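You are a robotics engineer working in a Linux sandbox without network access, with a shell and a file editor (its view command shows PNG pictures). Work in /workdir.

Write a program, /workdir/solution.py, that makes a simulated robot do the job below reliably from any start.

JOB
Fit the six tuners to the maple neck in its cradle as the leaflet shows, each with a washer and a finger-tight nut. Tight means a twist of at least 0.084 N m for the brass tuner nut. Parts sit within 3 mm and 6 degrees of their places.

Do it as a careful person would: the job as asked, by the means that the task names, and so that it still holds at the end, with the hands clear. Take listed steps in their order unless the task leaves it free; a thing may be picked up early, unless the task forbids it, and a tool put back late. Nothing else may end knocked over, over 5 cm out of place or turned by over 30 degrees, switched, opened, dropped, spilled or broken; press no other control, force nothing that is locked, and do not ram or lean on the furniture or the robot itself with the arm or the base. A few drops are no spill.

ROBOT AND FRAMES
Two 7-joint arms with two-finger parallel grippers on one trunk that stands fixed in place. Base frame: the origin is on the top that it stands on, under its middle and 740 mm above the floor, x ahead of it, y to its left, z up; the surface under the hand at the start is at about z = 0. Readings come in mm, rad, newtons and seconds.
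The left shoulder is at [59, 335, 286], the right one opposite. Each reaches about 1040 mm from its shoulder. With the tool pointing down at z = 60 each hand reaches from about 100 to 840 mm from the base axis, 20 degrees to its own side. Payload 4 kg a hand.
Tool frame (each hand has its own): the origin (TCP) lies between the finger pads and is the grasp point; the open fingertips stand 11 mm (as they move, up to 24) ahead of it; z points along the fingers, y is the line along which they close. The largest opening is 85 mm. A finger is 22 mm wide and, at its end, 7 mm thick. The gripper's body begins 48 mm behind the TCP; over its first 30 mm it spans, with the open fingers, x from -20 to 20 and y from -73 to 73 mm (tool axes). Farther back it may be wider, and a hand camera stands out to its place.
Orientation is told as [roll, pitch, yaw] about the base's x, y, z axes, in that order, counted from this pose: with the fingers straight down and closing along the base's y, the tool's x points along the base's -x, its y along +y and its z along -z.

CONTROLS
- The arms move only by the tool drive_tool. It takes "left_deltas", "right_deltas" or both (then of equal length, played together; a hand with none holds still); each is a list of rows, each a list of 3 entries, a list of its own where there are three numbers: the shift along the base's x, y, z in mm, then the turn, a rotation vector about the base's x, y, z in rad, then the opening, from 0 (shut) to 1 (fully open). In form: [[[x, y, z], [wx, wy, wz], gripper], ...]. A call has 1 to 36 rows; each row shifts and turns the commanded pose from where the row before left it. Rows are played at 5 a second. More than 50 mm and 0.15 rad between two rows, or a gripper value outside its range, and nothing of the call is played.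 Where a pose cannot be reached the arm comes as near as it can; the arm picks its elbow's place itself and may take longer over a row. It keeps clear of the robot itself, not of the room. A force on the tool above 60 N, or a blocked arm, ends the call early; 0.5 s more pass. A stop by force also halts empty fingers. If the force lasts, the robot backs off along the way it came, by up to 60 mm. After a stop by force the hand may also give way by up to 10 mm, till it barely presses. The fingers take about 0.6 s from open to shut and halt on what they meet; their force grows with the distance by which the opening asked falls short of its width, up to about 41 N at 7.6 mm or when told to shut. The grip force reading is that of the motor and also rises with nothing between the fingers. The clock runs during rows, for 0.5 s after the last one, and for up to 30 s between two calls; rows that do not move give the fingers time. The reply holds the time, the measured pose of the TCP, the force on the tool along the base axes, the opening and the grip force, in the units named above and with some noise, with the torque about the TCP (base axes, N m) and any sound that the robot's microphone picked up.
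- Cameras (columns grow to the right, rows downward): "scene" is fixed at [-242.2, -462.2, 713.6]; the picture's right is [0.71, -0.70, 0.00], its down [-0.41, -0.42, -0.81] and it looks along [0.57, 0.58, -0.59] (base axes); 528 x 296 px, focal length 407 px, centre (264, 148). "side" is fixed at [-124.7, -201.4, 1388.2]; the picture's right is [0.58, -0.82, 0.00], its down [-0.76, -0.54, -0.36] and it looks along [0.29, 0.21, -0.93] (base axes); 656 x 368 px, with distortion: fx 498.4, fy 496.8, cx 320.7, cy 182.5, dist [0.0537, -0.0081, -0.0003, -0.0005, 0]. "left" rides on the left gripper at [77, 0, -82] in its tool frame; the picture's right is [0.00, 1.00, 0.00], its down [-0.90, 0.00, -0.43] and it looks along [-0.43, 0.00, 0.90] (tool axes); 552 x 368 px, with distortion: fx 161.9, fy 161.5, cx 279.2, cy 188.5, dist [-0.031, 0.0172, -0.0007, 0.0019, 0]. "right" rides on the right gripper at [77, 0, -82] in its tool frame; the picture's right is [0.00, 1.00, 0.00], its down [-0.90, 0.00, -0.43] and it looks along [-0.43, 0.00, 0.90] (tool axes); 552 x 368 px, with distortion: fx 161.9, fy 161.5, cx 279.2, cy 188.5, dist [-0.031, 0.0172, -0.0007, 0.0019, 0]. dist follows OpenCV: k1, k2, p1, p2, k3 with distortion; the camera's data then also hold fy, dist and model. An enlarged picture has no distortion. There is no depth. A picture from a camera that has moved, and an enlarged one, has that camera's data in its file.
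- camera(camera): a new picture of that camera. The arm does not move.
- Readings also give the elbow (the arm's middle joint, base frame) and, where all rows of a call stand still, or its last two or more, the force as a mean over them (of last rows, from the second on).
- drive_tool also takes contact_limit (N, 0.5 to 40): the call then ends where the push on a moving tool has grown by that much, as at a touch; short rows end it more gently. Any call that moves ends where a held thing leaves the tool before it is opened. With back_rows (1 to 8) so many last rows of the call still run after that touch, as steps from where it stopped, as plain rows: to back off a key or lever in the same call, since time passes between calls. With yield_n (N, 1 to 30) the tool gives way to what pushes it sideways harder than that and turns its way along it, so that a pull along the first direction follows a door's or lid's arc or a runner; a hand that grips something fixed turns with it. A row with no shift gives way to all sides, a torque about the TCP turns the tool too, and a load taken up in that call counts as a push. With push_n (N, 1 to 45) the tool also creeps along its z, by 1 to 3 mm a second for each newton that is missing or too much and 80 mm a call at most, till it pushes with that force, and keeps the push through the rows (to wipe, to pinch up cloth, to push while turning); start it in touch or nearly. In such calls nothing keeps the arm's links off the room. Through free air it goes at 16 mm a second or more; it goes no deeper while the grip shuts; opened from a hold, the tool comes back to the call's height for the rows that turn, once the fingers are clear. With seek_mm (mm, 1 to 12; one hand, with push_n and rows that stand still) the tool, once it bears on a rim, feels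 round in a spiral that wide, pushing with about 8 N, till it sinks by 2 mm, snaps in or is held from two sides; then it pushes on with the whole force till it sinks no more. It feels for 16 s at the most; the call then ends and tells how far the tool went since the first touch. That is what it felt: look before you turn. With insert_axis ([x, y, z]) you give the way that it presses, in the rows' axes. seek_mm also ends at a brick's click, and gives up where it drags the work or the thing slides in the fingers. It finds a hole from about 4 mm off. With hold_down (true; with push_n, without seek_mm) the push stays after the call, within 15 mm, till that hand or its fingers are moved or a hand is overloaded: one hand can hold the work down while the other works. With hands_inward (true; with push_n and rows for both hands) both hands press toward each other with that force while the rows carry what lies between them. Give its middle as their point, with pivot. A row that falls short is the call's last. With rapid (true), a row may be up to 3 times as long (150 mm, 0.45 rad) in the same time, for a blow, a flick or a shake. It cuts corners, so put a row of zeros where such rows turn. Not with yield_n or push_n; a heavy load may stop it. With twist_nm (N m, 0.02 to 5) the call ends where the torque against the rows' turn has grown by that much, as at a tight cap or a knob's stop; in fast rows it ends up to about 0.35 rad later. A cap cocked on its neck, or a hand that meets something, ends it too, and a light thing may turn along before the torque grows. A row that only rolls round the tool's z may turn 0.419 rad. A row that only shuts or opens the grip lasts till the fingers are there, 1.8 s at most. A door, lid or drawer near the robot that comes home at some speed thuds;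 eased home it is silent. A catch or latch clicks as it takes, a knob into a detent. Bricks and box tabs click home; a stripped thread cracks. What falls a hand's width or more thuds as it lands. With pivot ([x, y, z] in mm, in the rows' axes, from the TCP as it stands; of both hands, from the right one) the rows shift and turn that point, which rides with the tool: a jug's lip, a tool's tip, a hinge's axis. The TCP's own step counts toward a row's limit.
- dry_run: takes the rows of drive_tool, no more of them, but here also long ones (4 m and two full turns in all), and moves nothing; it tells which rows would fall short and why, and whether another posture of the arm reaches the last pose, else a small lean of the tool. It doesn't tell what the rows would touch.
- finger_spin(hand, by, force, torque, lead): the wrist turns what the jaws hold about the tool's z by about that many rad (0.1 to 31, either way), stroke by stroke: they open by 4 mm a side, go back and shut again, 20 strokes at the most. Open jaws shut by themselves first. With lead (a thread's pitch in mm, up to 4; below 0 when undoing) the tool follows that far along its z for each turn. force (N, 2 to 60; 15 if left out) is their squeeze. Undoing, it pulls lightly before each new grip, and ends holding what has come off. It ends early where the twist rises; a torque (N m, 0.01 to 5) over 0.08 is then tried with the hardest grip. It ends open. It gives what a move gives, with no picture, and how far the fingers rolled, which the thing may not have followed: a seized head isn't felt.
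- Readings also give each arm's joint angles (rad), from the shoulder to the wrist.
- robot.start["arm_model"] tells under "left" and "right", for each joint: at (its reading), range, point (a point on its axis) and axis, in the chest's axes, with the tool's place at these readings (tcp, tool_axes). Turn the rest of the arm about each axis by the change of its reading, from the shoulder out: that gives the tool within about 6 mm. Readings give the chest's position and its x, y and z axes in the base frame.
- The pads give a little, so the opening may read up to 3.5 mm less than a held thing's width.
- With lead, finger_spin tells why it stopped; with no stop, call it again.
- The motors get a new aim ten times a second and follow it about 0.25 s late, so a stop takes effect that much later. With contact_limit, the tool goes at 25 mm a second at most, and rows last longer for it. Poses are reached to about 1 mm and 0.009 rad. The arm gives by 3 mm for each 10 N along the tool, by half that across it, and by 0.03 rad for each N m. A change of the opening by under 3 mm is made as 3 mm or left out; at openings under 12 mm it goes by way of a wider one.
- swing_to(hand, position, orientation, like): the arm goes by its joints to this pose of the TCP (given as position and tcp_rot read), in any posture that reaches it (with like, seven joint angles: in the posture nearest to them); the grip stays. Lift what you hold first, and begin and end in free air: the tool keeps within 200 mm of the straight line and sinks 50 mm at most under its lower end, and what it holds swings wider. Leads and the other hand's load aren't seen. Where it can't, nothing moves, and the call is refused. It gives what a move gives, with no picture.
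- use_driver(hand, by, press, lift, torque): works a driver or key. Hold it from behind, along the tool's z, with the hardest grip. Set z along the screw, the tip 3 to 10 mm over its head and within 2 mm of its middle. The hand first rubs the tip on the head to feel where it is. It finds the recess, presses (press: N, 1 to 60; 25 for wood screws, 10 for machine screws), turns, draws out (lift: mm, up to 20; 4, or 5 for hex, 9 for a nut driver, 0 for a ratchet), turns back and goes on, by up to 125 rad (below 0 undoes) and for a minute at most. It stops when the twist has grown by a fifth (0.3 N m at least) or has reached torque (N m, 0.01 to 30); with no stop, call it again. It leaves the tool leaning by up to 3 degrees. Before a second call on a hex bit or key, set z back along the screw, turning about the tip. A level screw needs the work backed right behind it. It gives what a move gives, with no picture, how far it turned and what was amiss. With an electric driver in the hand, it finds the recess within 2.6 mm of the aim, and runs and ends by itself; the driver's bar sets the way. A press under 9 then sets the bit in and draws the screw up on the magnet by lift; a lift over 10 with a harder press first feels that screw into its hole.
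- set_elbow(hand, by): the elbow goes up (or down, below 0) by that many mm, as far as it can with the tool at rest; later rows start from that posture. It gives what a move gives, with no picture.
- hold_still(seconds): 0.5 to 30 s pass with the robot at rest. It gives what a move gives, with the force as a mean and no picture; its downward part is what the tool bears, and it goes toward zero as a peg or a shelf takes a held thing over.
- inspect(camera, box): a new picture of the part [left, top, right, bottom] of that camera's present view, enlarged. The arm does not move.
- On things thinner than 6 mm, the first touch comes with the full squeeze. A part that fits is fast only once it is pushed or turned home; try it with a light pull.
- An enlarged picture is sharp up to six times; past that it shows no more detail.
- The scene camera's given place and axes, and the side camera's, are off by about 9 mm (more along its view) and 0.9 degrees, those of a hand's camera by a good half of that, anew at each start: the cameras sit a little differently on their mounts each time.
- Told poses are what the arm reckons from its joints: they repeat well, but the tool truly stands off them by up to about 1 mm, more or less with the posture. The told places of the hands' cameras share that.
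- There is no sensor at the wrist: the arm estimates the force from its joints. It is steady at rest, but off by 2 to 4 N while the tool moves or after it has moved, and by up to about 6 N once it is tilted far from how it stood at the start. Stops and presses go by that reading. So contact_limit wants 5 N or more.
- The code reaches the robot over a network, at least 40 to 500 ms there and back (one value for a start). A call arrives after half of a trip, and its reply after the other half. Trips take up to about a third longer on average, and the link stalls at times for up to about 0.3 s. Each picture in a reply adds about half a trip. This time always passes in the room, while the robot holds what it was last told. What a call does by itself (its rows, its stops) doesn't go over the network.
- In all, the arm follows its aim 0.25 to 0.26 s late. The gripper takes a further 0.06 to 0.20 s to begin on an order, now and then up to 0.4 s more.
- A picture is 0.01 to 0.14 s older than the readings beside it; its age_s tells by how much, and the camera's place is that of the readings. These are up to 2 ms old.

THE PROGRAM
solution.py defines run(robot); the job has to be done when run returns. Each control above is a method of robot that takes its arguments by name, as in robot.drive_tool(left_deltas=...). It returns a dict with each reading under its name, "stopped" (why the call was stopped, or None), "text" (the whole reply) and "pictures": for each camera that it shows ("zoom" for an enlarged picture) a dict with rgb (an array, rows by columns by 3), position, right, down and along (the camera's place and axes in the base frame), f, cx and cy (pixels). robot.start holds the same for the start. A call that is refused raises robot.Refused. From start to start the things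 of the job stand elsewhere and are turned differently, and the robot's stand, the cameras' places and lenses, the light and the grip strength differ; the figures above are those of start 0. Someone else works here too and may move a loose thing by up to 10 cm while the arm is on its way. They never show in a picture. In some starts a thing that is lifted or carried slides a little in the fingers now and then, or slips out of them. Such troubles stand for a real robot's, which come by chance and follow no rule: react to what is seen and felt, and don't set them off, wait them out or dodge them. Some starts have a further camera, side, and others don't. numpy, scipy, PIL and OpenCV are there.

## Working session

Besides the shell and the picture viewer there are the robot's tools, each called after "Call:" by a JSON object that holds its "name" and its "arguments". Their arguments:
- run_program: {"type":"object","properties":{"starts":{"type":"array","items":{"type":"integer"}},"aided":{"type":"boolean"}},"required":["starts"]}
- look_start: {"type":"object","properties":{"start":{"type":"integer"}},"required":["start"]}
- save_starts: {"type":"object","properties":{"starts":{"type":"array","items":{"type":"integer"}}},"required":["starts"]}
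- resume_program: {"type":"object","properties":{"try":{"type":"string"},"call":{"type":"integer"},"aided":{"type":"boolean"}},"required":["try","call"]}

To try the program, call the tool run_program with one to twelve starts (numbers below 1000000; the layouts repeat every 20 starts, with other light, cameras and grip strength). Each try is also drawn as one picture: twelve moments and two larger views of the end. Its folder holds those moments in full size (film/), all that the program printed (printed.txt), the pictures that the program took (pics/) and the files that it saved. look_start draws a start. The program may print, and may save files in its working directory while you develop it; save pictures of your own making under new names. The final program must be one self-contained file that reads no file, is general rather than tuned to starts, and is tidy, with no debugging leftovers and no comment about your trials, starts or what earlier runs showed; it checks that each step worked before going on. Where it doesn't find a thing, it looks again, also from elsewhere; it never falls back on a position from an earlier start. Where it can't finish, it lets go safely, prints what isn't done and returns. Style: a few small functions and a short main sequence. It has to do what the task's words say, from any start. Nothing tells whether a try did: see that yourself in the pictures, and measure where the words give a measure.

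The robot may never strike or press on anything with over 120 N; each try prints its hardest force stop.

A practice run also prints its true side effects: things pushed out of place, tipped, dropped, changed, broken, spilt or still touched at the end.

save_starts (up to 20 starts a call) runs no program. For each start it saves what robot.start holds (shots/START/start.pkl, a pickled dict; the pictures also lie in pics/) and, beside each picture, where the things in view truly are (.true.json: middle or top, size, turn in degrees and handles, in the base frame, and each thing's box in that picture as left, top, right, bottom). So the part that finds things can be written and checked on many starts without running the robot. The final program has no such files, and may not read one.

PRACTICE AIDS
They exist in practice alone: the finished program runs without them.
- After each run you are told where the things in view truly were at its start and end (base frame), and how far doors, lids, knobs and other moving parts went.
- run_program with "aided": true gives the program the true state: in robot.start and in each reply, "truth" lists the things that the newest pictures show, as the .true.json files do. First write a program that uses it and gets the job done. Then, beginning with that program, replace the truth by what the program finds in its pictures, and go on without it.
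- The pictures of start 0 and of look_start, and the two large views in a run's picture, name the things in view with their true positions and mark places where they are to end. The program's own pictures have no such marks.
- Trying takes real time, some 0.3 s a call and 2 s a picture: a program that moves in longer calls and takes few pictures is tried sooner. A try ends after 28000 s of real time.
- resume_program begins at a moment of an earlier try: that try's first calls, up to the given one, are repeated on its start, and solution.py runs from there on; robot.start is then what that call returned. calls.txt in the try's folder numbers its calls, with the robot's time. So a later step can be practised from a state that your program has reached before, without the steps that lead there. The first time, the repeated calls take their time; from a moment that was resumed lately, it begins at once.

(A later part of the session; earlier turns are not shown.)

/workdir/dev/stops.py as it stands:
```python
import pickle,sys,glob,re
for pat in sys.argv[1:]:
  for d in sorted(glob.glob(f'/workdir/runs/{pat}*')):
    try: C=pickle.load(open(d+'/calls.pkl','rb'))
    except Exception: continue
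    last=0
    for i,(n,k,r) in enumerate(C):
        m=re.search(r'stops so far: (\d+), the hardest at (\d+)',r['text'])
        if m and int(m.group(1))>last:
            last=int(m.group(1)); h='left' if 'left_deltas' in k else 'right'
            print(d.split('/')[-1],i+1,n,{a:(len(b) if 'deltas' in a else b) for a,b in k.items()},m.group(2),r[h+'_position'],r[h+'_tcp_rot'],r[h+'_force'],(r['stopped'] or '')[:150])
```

Call:
{"name": "run_program", "arguments": {"starts": [0,1,4,6,8,13,10,16], "aided": true}}

```text
start 0: the program ran to its end; ended at 2624 s after 1208 calls; force stops 2, the hardest at 72 N; side effects: none; picture: runs/048_start0/film.png
truly, at the start (base frame, mm): fretted maple neck middle [415.0, 75.0, 15.0], turned -89.0 degrees; bass side tuner middle [321.0, 302.0, 22.0], turned -135.0 degrees; tuner washer middle [296.0, 123.0, 21.0], turned -93.0 degrees; bass side tuner middle [321.0, 428.0, 22.0], turned -177.0 degrees; tuner washer middle [294.0, 83.0, 21.0], turned -93.0 degrees; bass side tuner middle [175.0, 526.0, 22.0], turned -33.0 degrees; tuner washer middle [292.0, 43.0, 21.0], turned -93.0 degrees; treble side tuner middle [291.0, 615.0, 22.0], turned -121.0 degrees; tuner washer middle [290.0, 3.0, 21.0], turned -93.0 degrees; treble side tuner middle [264.0, 557.0, 22.0], turned -76.0 degrees; tuner washer middle [288.0, -37.0, 21.0], turned -93.0 degrees; treble side tuner middle [129.0, 399.0, 22.0], turned -150.0 degrees; tuner washer middle [286.0, -77.0, 21.0], turned -93.0 degrees; brass tuner nut middle [338.0, 121.0, 23.0], turned -93.0 degrees; brass tuner nut middle [336.0, 81.0, 23.0], turned -93.0 degrees; brass tuner nut middle [334.0, 41.0, 23.0], turned -93.0 degrees
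truly, at the end (base frame, mm): fretted maple neck middle [207.0, 68.0, 40.0], turned -90.0 degrees; bass side tuner middle [246.0, 251.0, 36.0], turned -90.0 degrees; tuner washer middle [230.0, 297.0, 40.0], turned -89.0 degrees; bass side tuner middle [247.0, 293.0, 36.0], turned -90.0 degrees; tuner washer middle [185.0, 296.0, 40.0], turned -90.0 degrees; bass side tuner middle [247.0, 335.0, 36.0], turned -90.0 degrees; tuner washer middle [230.0, 339.0, 40.0], turned -29.0 degrees; treble side tuner middle [168.0, 293.0, 36.0], turned -90.0 degrees; tuner washer middle [229.0, 254.0, 40.0], turned 30.0 degrees; treble side tuner middle [168.0, 335.0, 36.0], turned -90.0 degrees; tuner washer middle [185.0, 255.0, 40.0], turned -90.0 degrees; treble side tuner middle [168.0, 251.0, 36.0], turned -90.0 degrees; tuner washer middle [186.0, 340.0, 40.0], turned 113.0 degrees; brass tuner nut middle [337.0, 120.0, 23.0], turned -93.0 degrees; brass tuner nut middle [335.0, 80.0, 23.0], turned -93.0 degrees; brass tuner nut middle [333.0, 40.0, 23.0], turned -93.0 degrees
Setback: a nut is out of reach.
Setback: a nut is out of reach.
Traceback (most recent call last): | run | run | succeeds | succeeds | fit_nuts | fit_rings | succeeds | Runti
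real 1455 calls 1208 MB 297

start 1: the program ran to its end; ended at 1583 s after 759 calls; force stops 0; side effects: none; picture: runs/048_start1/film.png
truly, at the start (base frame, mm): fretted maple neck middle [419.0, 314.0, 15.0], turned -89.0 degrees; bass side tuner middle [328.0, 489.0, 22.0], turned 105.0 degrees; tuner washer middle [284.0, 368.0, 21.0], turned -91.0 degrees; bass side tuner middle [318.0, 752.0, 22.0], turned 155.0 degrees; tuner washer middle [284.0, 328.0, 21.0], turned -91.0 degrees; bass side tuner middle [41.0, 733.0, 22.0], turned -78.0 degrees; tuner washer middle [284.0, 288.0, 21.0], turned -91.0 degrees; treble side tuner middle [164.0, 876.0, 22.0], turned 53.0 degrees; tuner washer middle [283.0, 248.0, 21.0], turned -91.0 degrees; treble side tuner middle [109.0, 633.0, 22.0], turned 178.0 degrees; tuner washer middle [283.0, 208.0, 21.0], turned -91.0 degrees; treble side tuner middle [338.0, 844.0, 22.0], turned -168.0 degrees; tuner washer middle [283.0, 168.0, 21.0], turned -91.0 degrees; brass tuner nut middle [326.0, 367.0, 23.0], turned -91.0 degrees; brass tuner nut middle [326.0, 327.0, 23.0], turned -91.0 degrees; brass tuner nut middle [326.0, 287.0, 23.0], turned -91.0 degrees
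truly, at the end (base frame, mm): fretted maple neck middle [207.0, 318.0, 40.0], turned -90.0 degrees; bass side tuner middle [247.0, 502.0, 36.0], turned -89.0 degrees; tuner washer middle [230.0, 547.0, 40.0], turned -90.0 degrees; bass side tuner middle [247.0, 543.0, 36.0], turned -89.0 degrees; tuner washer middle [186.0, 547.0, 40.0], turned -93.0 degrees; bass side tuner middle [246.0, 586.0, 36.0], turned -89.0 degrees; tuner washer middle [227.0, 401.0, 9.0], turned 34.0 degrees; treble side tuner middle [168.0, 502.0, 36.0], turned -90.0 degrees; tuner washer middle [230.0, 505.0, 40.0], turned -90.0 degrees; treble side tuner middle [168.0, 543.0, 36.0], turned -90.0 degrees; tuner washer middle [186.0, 505.0, 40.0], turned -45.0 degrees; treble side tuner middle [168.0, 585.0, 36.0], turned -90.0 degrees; tuner washer middle [185.0, 589.0, 40.0], turned 161.0 degrees; brass tuner nut middle [326.0, 367.0, 23.0], turned -91.0 degrees; brass tuner nut middle [326.0, 327.0, 23.0], turned -91.0 degrees; brass tuner nut middle [325.0, 288.0, 23.0], turned -91.0 degrees
Setback: a washer is not where it was.
Setback: a part is lost.
Traceback (most recent call last): | run | run | succeeds | succeeds | fit_washers | fit_rings | succeeds | Ru
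real 887 calls 759 MB 244

start 4: the program ran to its end; ended at 1819 s after 968 calls; force stops 0; side effects: none; picture: runs/048_start4/film.png
truly, at the start (base frame, mm): fretted maple neck middle [412.0, 358.0, 15.0], turned -90.0 degrees; bass side tuner middle [299.0, 538.0, 22.0], turned 24.0 degrees; tuner washer middle [292.0, 377.0, 21.0], turned -89.0 degrees; bass side tuner middle [362.0, 841.0, 22.0], turned 20.0 degrees; tuner washer middle [292.0, 337.0, 21.0], turned -89.0 degrees; bass side tuner middle [382.0, 762.0, 22.0], turned -104.0 degrees; tuner washer middle [293.0, 297.0, 21.0], turned -89.0 degrees; treble side tuner middle [266.0, 852.0, 22.0], turned -105.0 degrees; tuner washer middle [294.0, 257.0, 21.0], turned -89.0 degrees; treble side tuner middle [22.0, 659.0, 22.0], turned -53.0 degrees; tuner washer middle [294.0, 217.0, 21.0], turned -89.0 degrees; treble side tuner middle [24.0, 750.0, 22.0], turned -20.0 degrees; tuner washer middle [295.0, 177.0, 21.0], turned -89.0 degrees; brass tuner nut middle [334.0, 378.0, 23.0], turned -89.0 degrees; brass tuner nut middle [334.0, 338.0, 23.0], turned -89.0 degrees; brass tuner nut middle [335.0, 298.0, 23.0], turned -89.0 degrees
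truly, at the end (base frame, mm): fretted maple neck middle [207.0, 368.0, 40.0], turned -90.0 degrees; bass side tuner middle [246.0, 552.0, 36.0], turned -90.0 degrees; tuner washer middle [229.0, 597.0, 40.0], turned -88.0 degrees; bass side tuner middle [246.0, 636.0, 36.0], turned -90.0 degrees; tuner washer middle [186.0, 597.0, 40.0], turned -91.0 degrees; bass side tuner middle [246.0, 594.0, 36.0], turned -90.0 degrees; tuner washer middle [185.0, 639.0, 40.0], turned -22.0 degrees; treble side tuner middle [167.0, 636.0, 36.0], turned -90.0 degrees; tuner washer middle [229.0, 555.0, 40.0], turned -90.0 degrees; treble side tuner middle [168.0, 552.0, 36.0], turned -90.0 degrees; tuner washer middle [185.0, 555.0, 40.0], turned -89.0 degrees; treble side tuner middle [168.0, 594.0, 36.0], turned -90.0 degrees; tuner washer middle [229.0, 639.0, 40.0], turned -68.0 degrees; brass tuner nut middle [335.0, 378.0, 23.0], turned -90.0 degrees; brass tuner nut middle [335.0, 337.0, 23.0], turned -90.0 degrees; brass tuner nut middle [251.0, 555.0, 27.0], turned -117.0 degrees
Setback: a part is lost.
Traceback (most recent call last): | run | run | succeeds | succeeds | fit_nuts | fit_rings | succeeds | Runti
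real 1110 calls 968 MB 265

start 6: the program ran to its end; ended at 1457 s after 937 calls; force stops 0; side effects: none; picture: runs/048_start6/film.png
truly, at the start (base frame, mm): fretted maple neck middle [465.0, 113.0, 15.0], turned -89.0 degrees; bass side tuner middle [368.0, 307.0, 22.0], turned 76.0 degrees; tuner washer middle [336.0, 174.0, 21.0], turned -88.0 degrees; bass side tuner middle [460.0, 502.0, 22.0], turned -123.0 degrees; tuner washer middle [338.0, 134.0, 21.0], turned -88.0 degrees; bass side tuner middle [555.0, 465.0, 22.0], turned -18.0 degrees; tuner washer middle [339.0, 94.0, 21.0], turned -88.0 degrees; treble side tuner middle [30.0, 481.0, 22.0], turned -47.0 degrees; tuner washer middle [341.0, 54.0, 21.0], turned -88.0 degrees; treble side tuner middle [304.0, 502.0, 22.0], turned 91.0 degrees; tuner washer middle [342.0, 14.0, 21.0], turned -88.0 degrees; treble side tuner middle [122.0, 437.0, 22.0], turned -33.0 degrees; tuner washer middle [344.0, -26.0, 21.0], turned -88.0 degrees; brass tuner nut middle [378.0, 176.0, 23.0], turned -88.0 degrees; brass tuner nut middle [380.0, 136.0, 23.0], turned -88.0 degrees; brass tuner nut middle [381.0, 96.0, 23.0], turned -88.0 degrees
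truly, at the end (base frame, mm): fretted maple neck middle [257.0, 119.0, 40.0], turned -90.0 degrees; bass side tuner middle [296.0, 302.0, 36.0], turned -90.0 degrees; tuner washer middle [278.0, 347.0, 40.0], turned 62.0 degrees; bass side tuner middle [296.0, 344.0, 36.0], turned -90.0 degrees; tuner washer middle [234.0, 347.0, 40.0], turned 79.0 degrees; bass side tuner middle [296.0, 386.0, 36.0], turned -90.0 degrees; tuner washer middle [234.0, 390.0, 40.0], turned -83.0 degrees; treble side tuner middle [217.0, 302.0, 36.0], turned -90.0 degrees; tuner washer middle [278.0, 306.0, 40.0], turned 46.0 degrees; treble side tuner middle [217.0, 344.0, 36.0], turned -90.0 degrees; tuner washer middle [234.0, 305.0, 40.0], turned 65.0 degrees; treble side tuner middle [217.0, 386.0, 36.0], turned -90.0 degrees; tuner washer middle [278.0, 390.0, 40.0], turned -68.0 degrees; brass tuner nut middle [379.0, 177.0, 23.0], turned -88.0 degrees; brass tuner nut middle [380.0, 137.0, 23.0], turned -88.0 degrees; brass tuner nut middle [382.0, 97.0, 23.0], turned -88.0 degrees
Setback: a nut is out of reach.
Setback: a nut is out of reach.
Traceback (most recent call last): | run | run | succeeds | succeeds | fit_nuts | fit_rings | succeeds | Runti
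real 961 calls 937 MB 297

start 8: the program ran to its end; ended at 1716 s after 821 calls; force stops 0; side effects: none; picture: runs/048_start8/film.png
truly, at the start (base frame, mm): fretted maple neck middle [424.0, 68.0, 15.0], turned -90.0 degrees; bass side tuner middle [460.0, 490.0, 22.0], turned 12.0 degrees; tuner washer middle [305.0, 126.0, 21.0], turned -92.0 degrees; bass side tuner middle [188.0, 550.0, 22.0], turned 75.0 degrees; tuner washer middle [304.0, 86.0, 21.0], turned -92.0 degrees; bass side tuner middle [273.0, 521.0, 22.0], turned 19.0 degrees; tuner washer middle [303.0, 46.0, 21.0], turned -92.0 degrees; treble side tuner middle [326.0, 271.0, 22.0], turned -42.0 degrees; tuner washer middle [301.0, 6.0, 21.0], turned -92.0 degrees; treble side tuner middle [104.0, 197.0, 22.0], turned -146.0 degrees; tuner washer middle [300.0, -34.0, 21.0], turned -92.0 degrees; treble side tuner middle [229.0, 439.0, 22.0], turned -47.0 degrees; tuner washer middle [299.0, -74.0, 21.0], turned -92.0 degrees; brass tuner nut middle [347.0, 125.0, 23.0], turned -92.0 degrees; brass tuner nut middle [346.0, 85.0, 23.0], turned -92.0 degrees; brass tuner nut middle [345.0, 45.0, 23.0], turned -92.0 degrees
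truly, at the end (base frame, mm): fretted maple neck middle [207.0, 68.0, 40.0], turned -90.0 degrees; bass side tuner middle [246.0, 335.0, 36.0], turned -90.0 degrees; tuner washer middle [229.0, 297.0, 40.0], turned -89.0 degrees; bass side tuner middle [246.0, 293.0, 36.0], turned -90.0 degrees; tuner washer middle [186.0, 297.0, 40.0], turned -92.0 degrees; bass side tuner middle [246.0, 251.0, 36.0], turned -90.0 degrees; tuner washer middle [249.0, 195.0, 9.0], turned -88.0 degrees; treble side tuner middle [167.0, 251.0, 36.0], turned -90.0 degrees; tuner washer middle [229.0, 254.0, 40.0], turned 33.0 degrees; treble side tuner middle [168.0, 293.0, 36.0], turned -90.0 degrees; tuner washer middle [185.0, 255.0, 40.0], turned -97.0 degrees; treble side tuner middle [167.0, 335.0, 36.0], turned -90.0 degrees; tuner washer middle [266.0, -47.0, 1.0], turned 123.0 degrees; brass tuner nut middle [347.0, 125.0, 23.0], turned -92.0 degrees; brass tuner nut middle [346.0, 85.0, 23.0], turned -92.0 degrees; brass tuner nut middle [344.0, 45.0, 23.0], turned -92.0 degrees
Setback: a washer is out of reach.
Setback: a washer is out of reach.
Traceback (most recent call last): | run | run | succeeds | succeeds | fit_washers | fit_rings | succeeds | Ru
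real 891 calls 821 MB 270

start 13: the program ran to its end; ended at 1385 s after 881 calls; force stops 0; side effects: none; picture: runs/048_start13/film.png
truly, at the start (base frame, mm): fretted maple neck middle [370.0, 331.0, 15.0], turned -91.0 degrees; bass side tuner middle [441.0, 753.0, 22.0], turned 49.0 degrees; tuner washer middle [243.0, 400.0, 21.0], turned -89.0 degrees; bass side tuner middle [116.0, 914.0, 22.0], turned 64.0 degrees; tuner washer middle [244.0, 360.0, 21.0], turned -89.0 degrees; bass side tuner middle [278.0, 908.0, 22.0], turned 157.0 degrees; tuner washer middle [245.0, 320.0, 21.0], turned -89.0 degrees; treble side tuner middle [4.0, 731.0, 22.0], turned 143.0 degrees; tuner washer middle [246.0, 280.0, 21.0], turned -89.0 degrees; treble side tuner middle [270.0, 630.0, 22.0], turned -72.0 degrees; tuner washer middle [247.0, 240.0, 21.0], turned -89.0 degrees; treble side tuner middle [256.0, 696.0, 22.0], turned 172.0 degrees; tuner washer middle [248.0, 200.0, 21.0], turned -89.0 degrees; brass tuner nut middle [285.0, 401.0, 23.0], turned -89.0 degrees; brass tuner nut middle [286.0, 361.0, 23.0], turned -89.0 degrees; brass tuner nut middle [287.0, 321.0, 23.0], turned -89.0 degrees
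truly, at the end (base frame, mm): fretted maple neck middle [157.0, 368.0, 40.0], turned -90.0 degrees; bass side tuner middle [196.0, 594.0, 36.0], turned -90.0 degrees; tuner washer middle [179.0, 597.0, 40.0], turned -94.0 degrees; bass side tuner middle [196.0, 552.0, 36.0], turned -90.0 degrees; tuner washer middle [135.0, 597.0, 40.0], turned -113.0 degrees; bass side tuner middle [197.0, 636.0, 36.0], turned -90.0 degrees; tuner washer middle [253.0, 199.0, 19.0], turned -106.0 degrees; treble side tuner middle [118.0, 552.0, 36.0], turned -90.0 degrees; tuner washer middle [179.0, 555.0, 40.0], turned -92.0 degrees; treble side tuner middle [118.0, 636.0, 36.0], turned -90.0 degrees; tuner washer middle [136.0, 555.0, 40.0], turned -94.0 degrees; treble side tuner middle [118.0, 594.0, 36.0], turned -90.0 degrees; tuner washer middle [197.0, 470.0, 9.0], turned -45.0 degrees; brass tuner nut middle [285.0, 401.0, 23.0], turned -89.0 degrees; brass tuner nut middle [286.0, 361.0, 23.0], turned -89.0 degrees; brass tuner nut middle [287.0, 321.0, 23.0], turned -89.0 degrees
Setback: a washer is out of reach.
Setback: a washer is out of reach.
Traceback (most recent call last): | run | run | succeeds | succeeds | fit_washers | fit_rings | succeeds | Ru
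real 1020 calls 881 MB 269

start 10: the program ran to its end; ended at 1453 s after 961 calls; force stops 0; side effects: none; picture: runs/048_start10/film.png
truly, at the start (base frame, mm): fretted maple neck middle [370.0, 343.0, 15.0], turned -88.0 degrees; bass side tuner middle [281.0, 560.0, 22.0], turned 178.0 degrees; tuner washer middle [240.0, 473.0, 21.0], turned -91.0 degrees; bass side tuner middle [53.0, 893.0, 22.0], turned -139.0 degrees; tuner washer middle [240.0, 433.0, 21.0], turned -91.0 degrees; bass side tuner middle [9.0, 503.0, 22.0], turned 147.0 degrees; tuner washer middle [239.0, 393.0, 21.0], turned -91.0 degrees; treble side tuner middle [199.0, 763.0, 22.0], turned -113.0 degrees; tuner washer middle [239.0, 353.0, 21.0], turned -91.0 degrees; treble side tuner middle [26.0, 801.0, 22.0], turned 68.0 degrees; tuner washer middle [238.0, 313.0, 21.0], turned -91.0 degrees; treble side tuner middle [282.0, 873.0, 22.0], turned 11.0 degrees; tuner washer middle [238.0, 273.0, 21.0], turned -91.0 degrees; brass tuner nut middle [282.0, 472.0, 23.0], turned -91.0 degrees; brass tuner nut middle [282.0, 432.0, 23.0], turned -91.0 degrees; brass tuner nut middle [281.0, 392.0, 23.0], turned -91.0 degrees
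truly, at the end (base frame, mm): fretted maple neck middle [158.0, 367.0, 40.0], turned -90.0 degrees; bass side tuner middle [197.0, 551.0, 36.0], turned -90.0 degrees; tuner washer middle [136.0, 639.0, 40.0], turned -87.0 degrees; bass side tuner middle [197.0, 635.0, 36.0], turned -90.0 degrees; tuner washer middle [179.0, 597.0, 40.0], turned -91.0 degrees; bass side tuner middle [197.0, 593.0, 36.0], turned -90.0 degrees; tuner washer middle [135.0, 597.0, 40.0], turned -95.0 degrees; treble side tuner middle [118.0, 593.0, 36.0], turned -90.0 degrees; tuner washer middle [180.0, 639.0, 40.0], turned 68.0 degrees; treble side tuner middle [118.0, 635.0, 36.0], turned -90.0 degrees; tuner washer middle [180.0, 554.0, 40.0], turned -86.0 degrees; treble side tuner middle [118.0, 551.0, 36.0], turned -90.0 degrees; tuner washer middle [135.0, 555.0, 40.0], turned -95.0 degrees; brass tuner nut middle [282.0, 472.0, 23.0], turned -91.0 degrees; brass tuner nut middle [281.0, 432.0, 23.0], turned -91.0 degrees; brass tuner nut middle [281.0, 392.0, 23.0], turned -91.0 degrees
Setback: a nut is out of reach.
Setback: a nut is out of reach.
Traceback (most recent call last): | run | run | succeeds | succeeds | fit_nuts | fit_rings | succeeds | Runti
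real 1065 calls 961 MB 287

start 16: the program ran to its end; ended at 2654 s after 1614 calls; force stops 0; side effects: none; picture: runs/048_start16/film.png
truly, at the start (base frame, mm): fretted maple neck middle [369.0, 312.0, 15.0], turned -90.0 degrees; bass side tuner middle [-19.0, 678.0, 22.0], turned 162.0 degrees; tuner washer middle [252.0, 460.0, 21.0], turned -92.0 degrees; bass side tuner middle [8.0, 598.0, 22.0], turned 57.0 degrees; tuner washer middle [250.0, 420.0, 21.0], turned -92.0 degrees; bass side tuner middle [207.0, 819.0, 22.0], turned -26.0 degrees; tuner washer middle [248.0, 380.0, 21.0], turned -92.0 degrees; treble side tuner middle [272.0, 555.0, 22.0], turned -42.0 degrees; tuner washer middle [247.0, 340.0, 21.0], turned -92.0 degrees; treble side tuner middle [131.0, 773.0, 22.0], turned 60.0 degrees; tuner washer middle [245.0, 300.0, 21.0], turned -92.0 degrees; treble side tuner middle [129.0, 917.0, 22.0], turned 148.0 degrees; tuner washer middle [243.0, 260.0, 21.0], turned -92.0 degrees; brass tuner nut middle [294.0, 458.0, 23.0], turned -92.0 degrees; brass tuner nut middle [292.0, 418.0, 23.0], turned -92.0 degrees; brass tuner nut middle [290.0, 378.0, 23.0], turned -92.0 degrees
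truly, at the end (base frame, mm): fretted maple neck middle [158.0, 368.0, 40.0], turned -90.0 degrees; bass side tuner middle [197.0, 594.0, 36.0], turned -90.0 degrees; tuner washer middle [180.0, 597.0, 40.0], turned -93.0 degrees; bass side tuner middle [197.0, 552.0, 36.0], turned -90.0 degrees; tuner washer middle [136.0, 597.0, 40.0], turned -97.0 degrees; bass side tuner middle [197.0, 636.0, 36.0], turned -90.0 degrees; tuner washer middle [136.0, 639.0, 40.0], turned 158.0 degrees; treble side tuner middle [118.0, 593.0, 36.0], turned -90.0 degrees; tuner washer middle [180.0, 555.0, 40.0], turned -91.0 degrees; treble side tuner middle [118.0, 636.0, 36.0], turned -90.0 degrees; tuner washer middle [136.0, 555.0, 40.0], turned -84.0 degrees; treble side tuner middle [118.0, 552.0, 36.0], turned -90.0 degrees; tuner washer middle [180.0, 639.0, 40.0], turned 22.0 degrees; brass tuner nut middle [292.0, 434.0, 23.0], turned -110.0 degrees; brass tuner nut middle [289.0, 394.0, 23.0], turned -106.0 degrees; brass tuner nut middle [231.0, 506.0, 3.0], turned -153.0 degrees
Setback: a washer has slid in the fingers.
Setback: a washer is not where it was.
Traceback (most recent call last): | run | run | succeeds | succeeds | fit_nuts | fit_rings | succeeds | Runti
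real 1458 calls 1614 MB 357
```

```bash
cd /workdir && cat > dev/ev.sh <<'E'
# events from the first washer on
awk '/^washer/{on=1} on' runs/$1/log.txt | grep -v "neck 0\|on post\|^    \[\|^#\|UNW\|peg 0\|again 0\|^saved\|   pick 0.[6-9]\|in hand 0.[6-9]\|short [0-3]\|short -\|width 1[2356]\.\|flat 0.[7-9]" | sed 's/  */ /g; s/\.[0-9]*\([] ,]\)/\1/g; s/Setback: //; s/ 0 0 \]/]/g' | sed 's/^\(washer\|nut\) \([lr]\)[a-z]* \(\[[^]]*\]\).* \([0-9]*\) [0-9.]*$/\1 \2\3#\4/' | cut -c1-100 | awk '{printf "%s|", $0} END{print ""}' | cut -c1-${2:-3000}
E
sed -i 's/; s\/\\\.\[0-9\]\*\\(\[\] ,\]\\)\/\\1\/g/; s\/\\([0-9][0-9]\\)\\.[0-9]*\/\\1\/g/' dev/ev.sh; cat dev/ev.sh | cut -c1-600; for s in 0 1; do echo == $s; sh dev/ev.sh 048_start$s 5000; done; python3 dev/stops.py 048 | cut -c1-200
```

```text
# events from the first washer on
awk '/^washer/{on=1} on' runs/$1/log.txt | grep -v "neck 0\|on post\|^    \[\|^#\|UNW\|peg 0\|again 0\|^saved\|   pick 0.[6-9]\|in hand 0.[6-9]\|short [0-3]\|short -\|width 1[2356]\.\|flat 0.[7-9]" | sed 's/  */ /g; s/\([0-9][0-9]\)\.[0-9]*/\1/g; s/Setback: //; s/ 0 0 \]/]/g' | sed 's/^\(washer\|nut\) \([lr]\)[a-z]* \(\[[^]]*\]\).* \([0-9]*\) [0-9.]*$/\1 \2\3#\4/' | cut -c1-100 | awk '{printf "%s|", $0} END{print ""}' | cut -c1-${2:-3000}
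== 0
washer r[180 -0.]#385|dropped on purpose at [ 47 -187 92].|washer r[180 -0.]#426|washer l[180 12]#456|washer r[180 -0.]#474|dropped on purpose at [ 70 -193 92].|washer r[180 -0.]#523|washer l[180 -12]#546| hunt 0.78 [270 121 4.86 10 0. 0. ] 0.79 [265 110 3.64 9.97 0. 0. ]|stray [ 59 -185] [265 110 3.64] [([265, 111, 2.0], 172), ([270, 122, 1.0], 180)]| table 0.77 [-123 732 0. -44 0. 0. ]| hook left [90 14 14] 20 20 [296 194 0. ]| dragged 1.1 [-1.15 -0.12] [-1.6, -1.3, 5.1]| hook left [135 14 25] 20 20 [344 301 0. ]| flat 0.67 [0.08 0.11 1.6 ]| dragged 0.7 [-1.63 0.62] [0.4, -3.6, 4.8]| hook left [165 14 25] 20 20 [312 421 0. ]| flat 0.68 [0.22 0.07 1.6 ]| dragged 0.8 [1.43 1.56] [2.0, -4.6, 6.5]| hook left [-165 14 25] 20 20 [236 497 0. ]| flat 0.68 [ 0.27 -0.25 1.6 ]| dragged 1.3 [0.27 0.42] [2.8, -1.3, 3.9]| hook left [-150 14 25] 20 20 [ 96 578 0. ]| dragged 0.2 [-2.55 -2.02] [1.1, -0.5, 3.1]| hook left [ 90 14 -25] 20 20 [-43 652 0. ]| dragged 0.0 [-1.47 -1.88] [3.3, -0.6, 5.7]| hook left [ 75 14 -25] 17 17 [-111 719 0. ]| dragged 0.0 [0.15 0.08] [2.3, -0.7, 4.1]| hook left [ 75 14 -25] 2 2 [-123 732 0. ]| corner 0.76 inside 18 aside 0.9 [ 0.71 -0.92 0. -0.15 0. 0. ]| dragged 0.2 [0.46 0.7 ] [0.6, -0.2, 3.1]| corner 0.77 inside 11 aside 0.6 [ 0.83 -0.48 0. -0.22 0. 0. ]| dragged 0.2 [ 0.59 -1.16] [2.5, -1.5, 3.6]| corner 0.77 inside 7.7 aside 0.1 [ 0.82 -0.81 0. -0.16 0. 0. ]| dragged 0.5 [ 1.54 -0.18] [2.0, -2.1, 4.1]| corner 0.78 inside 7.6 aside -0.0 [ 0.87 -0.88 0. -0.36 0. 0. ]| dragged 0.1 [ 0.1 -0.4] [1.5, -0.2, 4.2]| corner 0.77 inside 7.0 aside 0.4 [ 0.78 -0.58 0. -0.34 0. 0. ]|washer l[180 -0.]#731|washer r[180 -0.]#755| hunt 0.90 [211 503 2.47 30 0. 0. ] 0.83 [211 502 2.29 12 0. 0. ]|stray [ 6. 207] [211 502 2.29] [([213, 502, 1.0], 180)]| hook left [-150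 14 25] 20 20 [ 64 578 0. ]| dragged 0.1 [-1.85 -2.25] [2.6, -2.0, 6.6]| hook left [ 75 14 -25] 20 20 [-39 650 0. ]| dragged 0.1 [-0.35 -1.33] [3.5, -2.4, 4.4]| hook left [ 75 14 -25] 19 19 [-111 720 0. ]| dragged 0.0 [ 0.85 -0.15] [2.1, -3.6, 4.2]| hook left [ 75 14 -25] 2 2 [-123 732 0. ]| corner 0.78 inside 18 aside 1.2 [ 0.93 -1.13 0. 0.03 0. 0. ]| dragged 0.1 [ 0.92 -0.22] [0.7, -0.8, 3.2]| corner 0.78 inside 12 aside 1.1 [ 0.85 -0.66 0. -0.18 0. 0. ]| dragged 0.1 [0.18 1.41] [2.4, 0.3, 3.8]| corner 0.74 inside 7.0 aside 1.0 [ 1.02 -0.75 0. -0.13 0. 0. ]|washer l[180 -0.]#913| width 10 [-2.85 -0.08 -1.16]|the fingers missed a washer.| hunt 0.89 [-43 659 1.77 9.91 0. 0. ] 0.83 [-42 658 2.65 11 0. 0. ]|stray [-248 364] [-42 658 2.65] [([-42, 658, 1.0], 180)]| hook left [ 75 14 -25] 17 17 [-111 722 0. ]| dragged 0.4 [-0.25 -0.47] [0.3, 0.0, 2.5]| hook left [ 75 14 -25] 2 2 [-123 732 0. ]| corner 0.78 inside 16 aside 2.3 [ 0.87 -0.86 0. -0.01 0. 0. ]| dragged 0.2 [0.68 0.05] [2.4, -1.0, 3.8]| corner 0.76 inside 12 aside 0.2 [ 0.97 -0.86 0. -0.13 0. 0. ]| dragged 0.0 [0.31 0.39] [1.8, -0.4, 5.3]| corner 0.76 inside 7.4 aside 0.8 [ 0.96 -0.78 0. -0.36 0. 0. ]| dragged 0.0 [ 0.28 -0.42] [1.5, 1.0, 3.3]| corner 0.75 inside 6.0 aside -0.3 [ 1.23 -0.68 0. -0.19 0. 0. ]|washer l[180 -0.]#1032| width 14 [-0.56 -0.15 -0.46]|washer r[180 -0.]#1054|nut r[180 -0.]#1082|nut l[180 12]#1102|dropped on purpose at [ 123 -232 92].| hunt 0.81 [325 59 20 17 0. 0. ] 0.81 [324 59 18 16 0. 0. ]|stray [ 118 -235] [324 59 18] []|a nut is out of reach.| hunt 0.82 [324 59 19 16 0. 0. ] 0.80 [324 59 18 16 0. 0. ]|stray [ 118 -235] [324 59 18] []|a nut is out of reach.|Traceback (most recent call last): | run | run | succeeds | succeeds | fit_nuts | fit_rings | succee|
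== 1
washer l[180 4.]#198|dropped on purpose at [ 49 -98 92].|washer l[180 -4.]#233|washer l[180 -4.]#249|washer l[180 -4.]#264|dropped on purpose at [ 32 -64 92].|washer l[180 -4.]#299|washer l[180 -4.]#320| hunt 0.91 [268 442 2.53 20 0. 0. ] 0.85 [267 443 2.68 28 0. 0. ]|stray [ 62 -102] [267 443 2.68] [([269, 444, 1.0], 0)]| table 0.92 [-122 979 0. -44 0. 0. ]| hook left [105 14 25] 20 20 [345 535 0. ]| dragged 0.1 [ 0.91 -0.57] [-0.4, -1.0, 2.9]| hook left [ 30 14 -25] 20 20 [333 633 0. ]| dragged 0.1 [0.31 0.17] [0.4, -2.1, 5.3]| hook left [-165 14 25] 20 20 [257 728 0. ]| dragged -0.6 [-0.23 0.38] [1.9, -3.2, 5.3]| hook left [-150 14 25] 20 20 [121 803 0. ]| dragged -0.6 [-2.65 -1.09] [0.7, -2.5, 4.6]| hook left [-150 14 25] 20 20 [-18 878 0. ]| dragged -0.5 [-1.95 -2.36] [3.6, -2.1, 6.5]| hook left [-105 14 25] 20 20 [-94 954 0. ]| dragged -1.2 [-0.07 -0.73] [0.5, -1.0, 5.9]| flat 0.01 [ 6.51 -0.78 1.6 ]|a washer is not where it was.| hunt 0.90 [-73 931 3.64 30 0. 0. ] 0.87 [-73 931 2. 8.59 0. 0. ]|stray [-280 385] [-73 931 2. ] [([-72, 932, 1.0], 0)]| hook left [-105 14 25] 10 10 [-110 967 0. ]| dragged -0.9 [-0.77 0.53] [0.6, -3.1, 6.1]| hook left [-105 14 25] 2 2 [-110 966 0. ]| dragged -0.8 [-0.57 0.43] [1.7, -3.3, 5.4]| hook left [-105 14 25] 2 2 [-122 979 0. ]| corner 0.73 inside 20 aside -1.6 [-1.54 1.03 0. -0.32 0. 0. ]| dragged -0.8 [-1.22 0.59] [1.5, -2.4, 5.0]| corner 0.79 inside 11 aside -1.2 [-1.48 1.13 0. -0.7 0. 0. ]| dragged -1.2 [0.85 0.47] [-0.7, -1.6, 3.1]| corner 0.78 inside 7.7 aside -0.1 [-1.41 1.4 0. -0.7 0. 0. ]| dragged -1.0 [1.03 0.36] [-1.0, -1.0, 3.6]| corner 0.79 inside 6.6 aside 0.6 [-1.6 1.09 0. -0.7 0. 0. ]|washer l[180 -0.]#552| width 14 [-0.71 0.79 -0.06]|washer l[180 -0.]#571| hunt 0.58 [249 981 6.01 -90 78 3.17]| hunt 0.65 [223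 400 4.43 9.49 0. 0. ]|a part is lost.|Traceback (most recent call last): | run | run | succeeds | succeeds | fit_washers | fit_rings | suc|
048_start0 927 drive_tool {'left_deltas': 10} 71 [-128.7, 737.6, 20.6] [0.0, -0.021, 2.365] [-2.8, 5.6, -5.0] stopped in row 3 (left hand): the force on the tool passed its limit at 71 N (the readings
048_start0 928 drive_tool {'left_deltas': 20} 72 [-129.6, 739.8, 22.7] [-0.023, -0.025, 2.37] [-2.3, 4.6, 0.4] stopped in row 2 (left hand): the force on the tool passed its limit at 72 N (the reading
```

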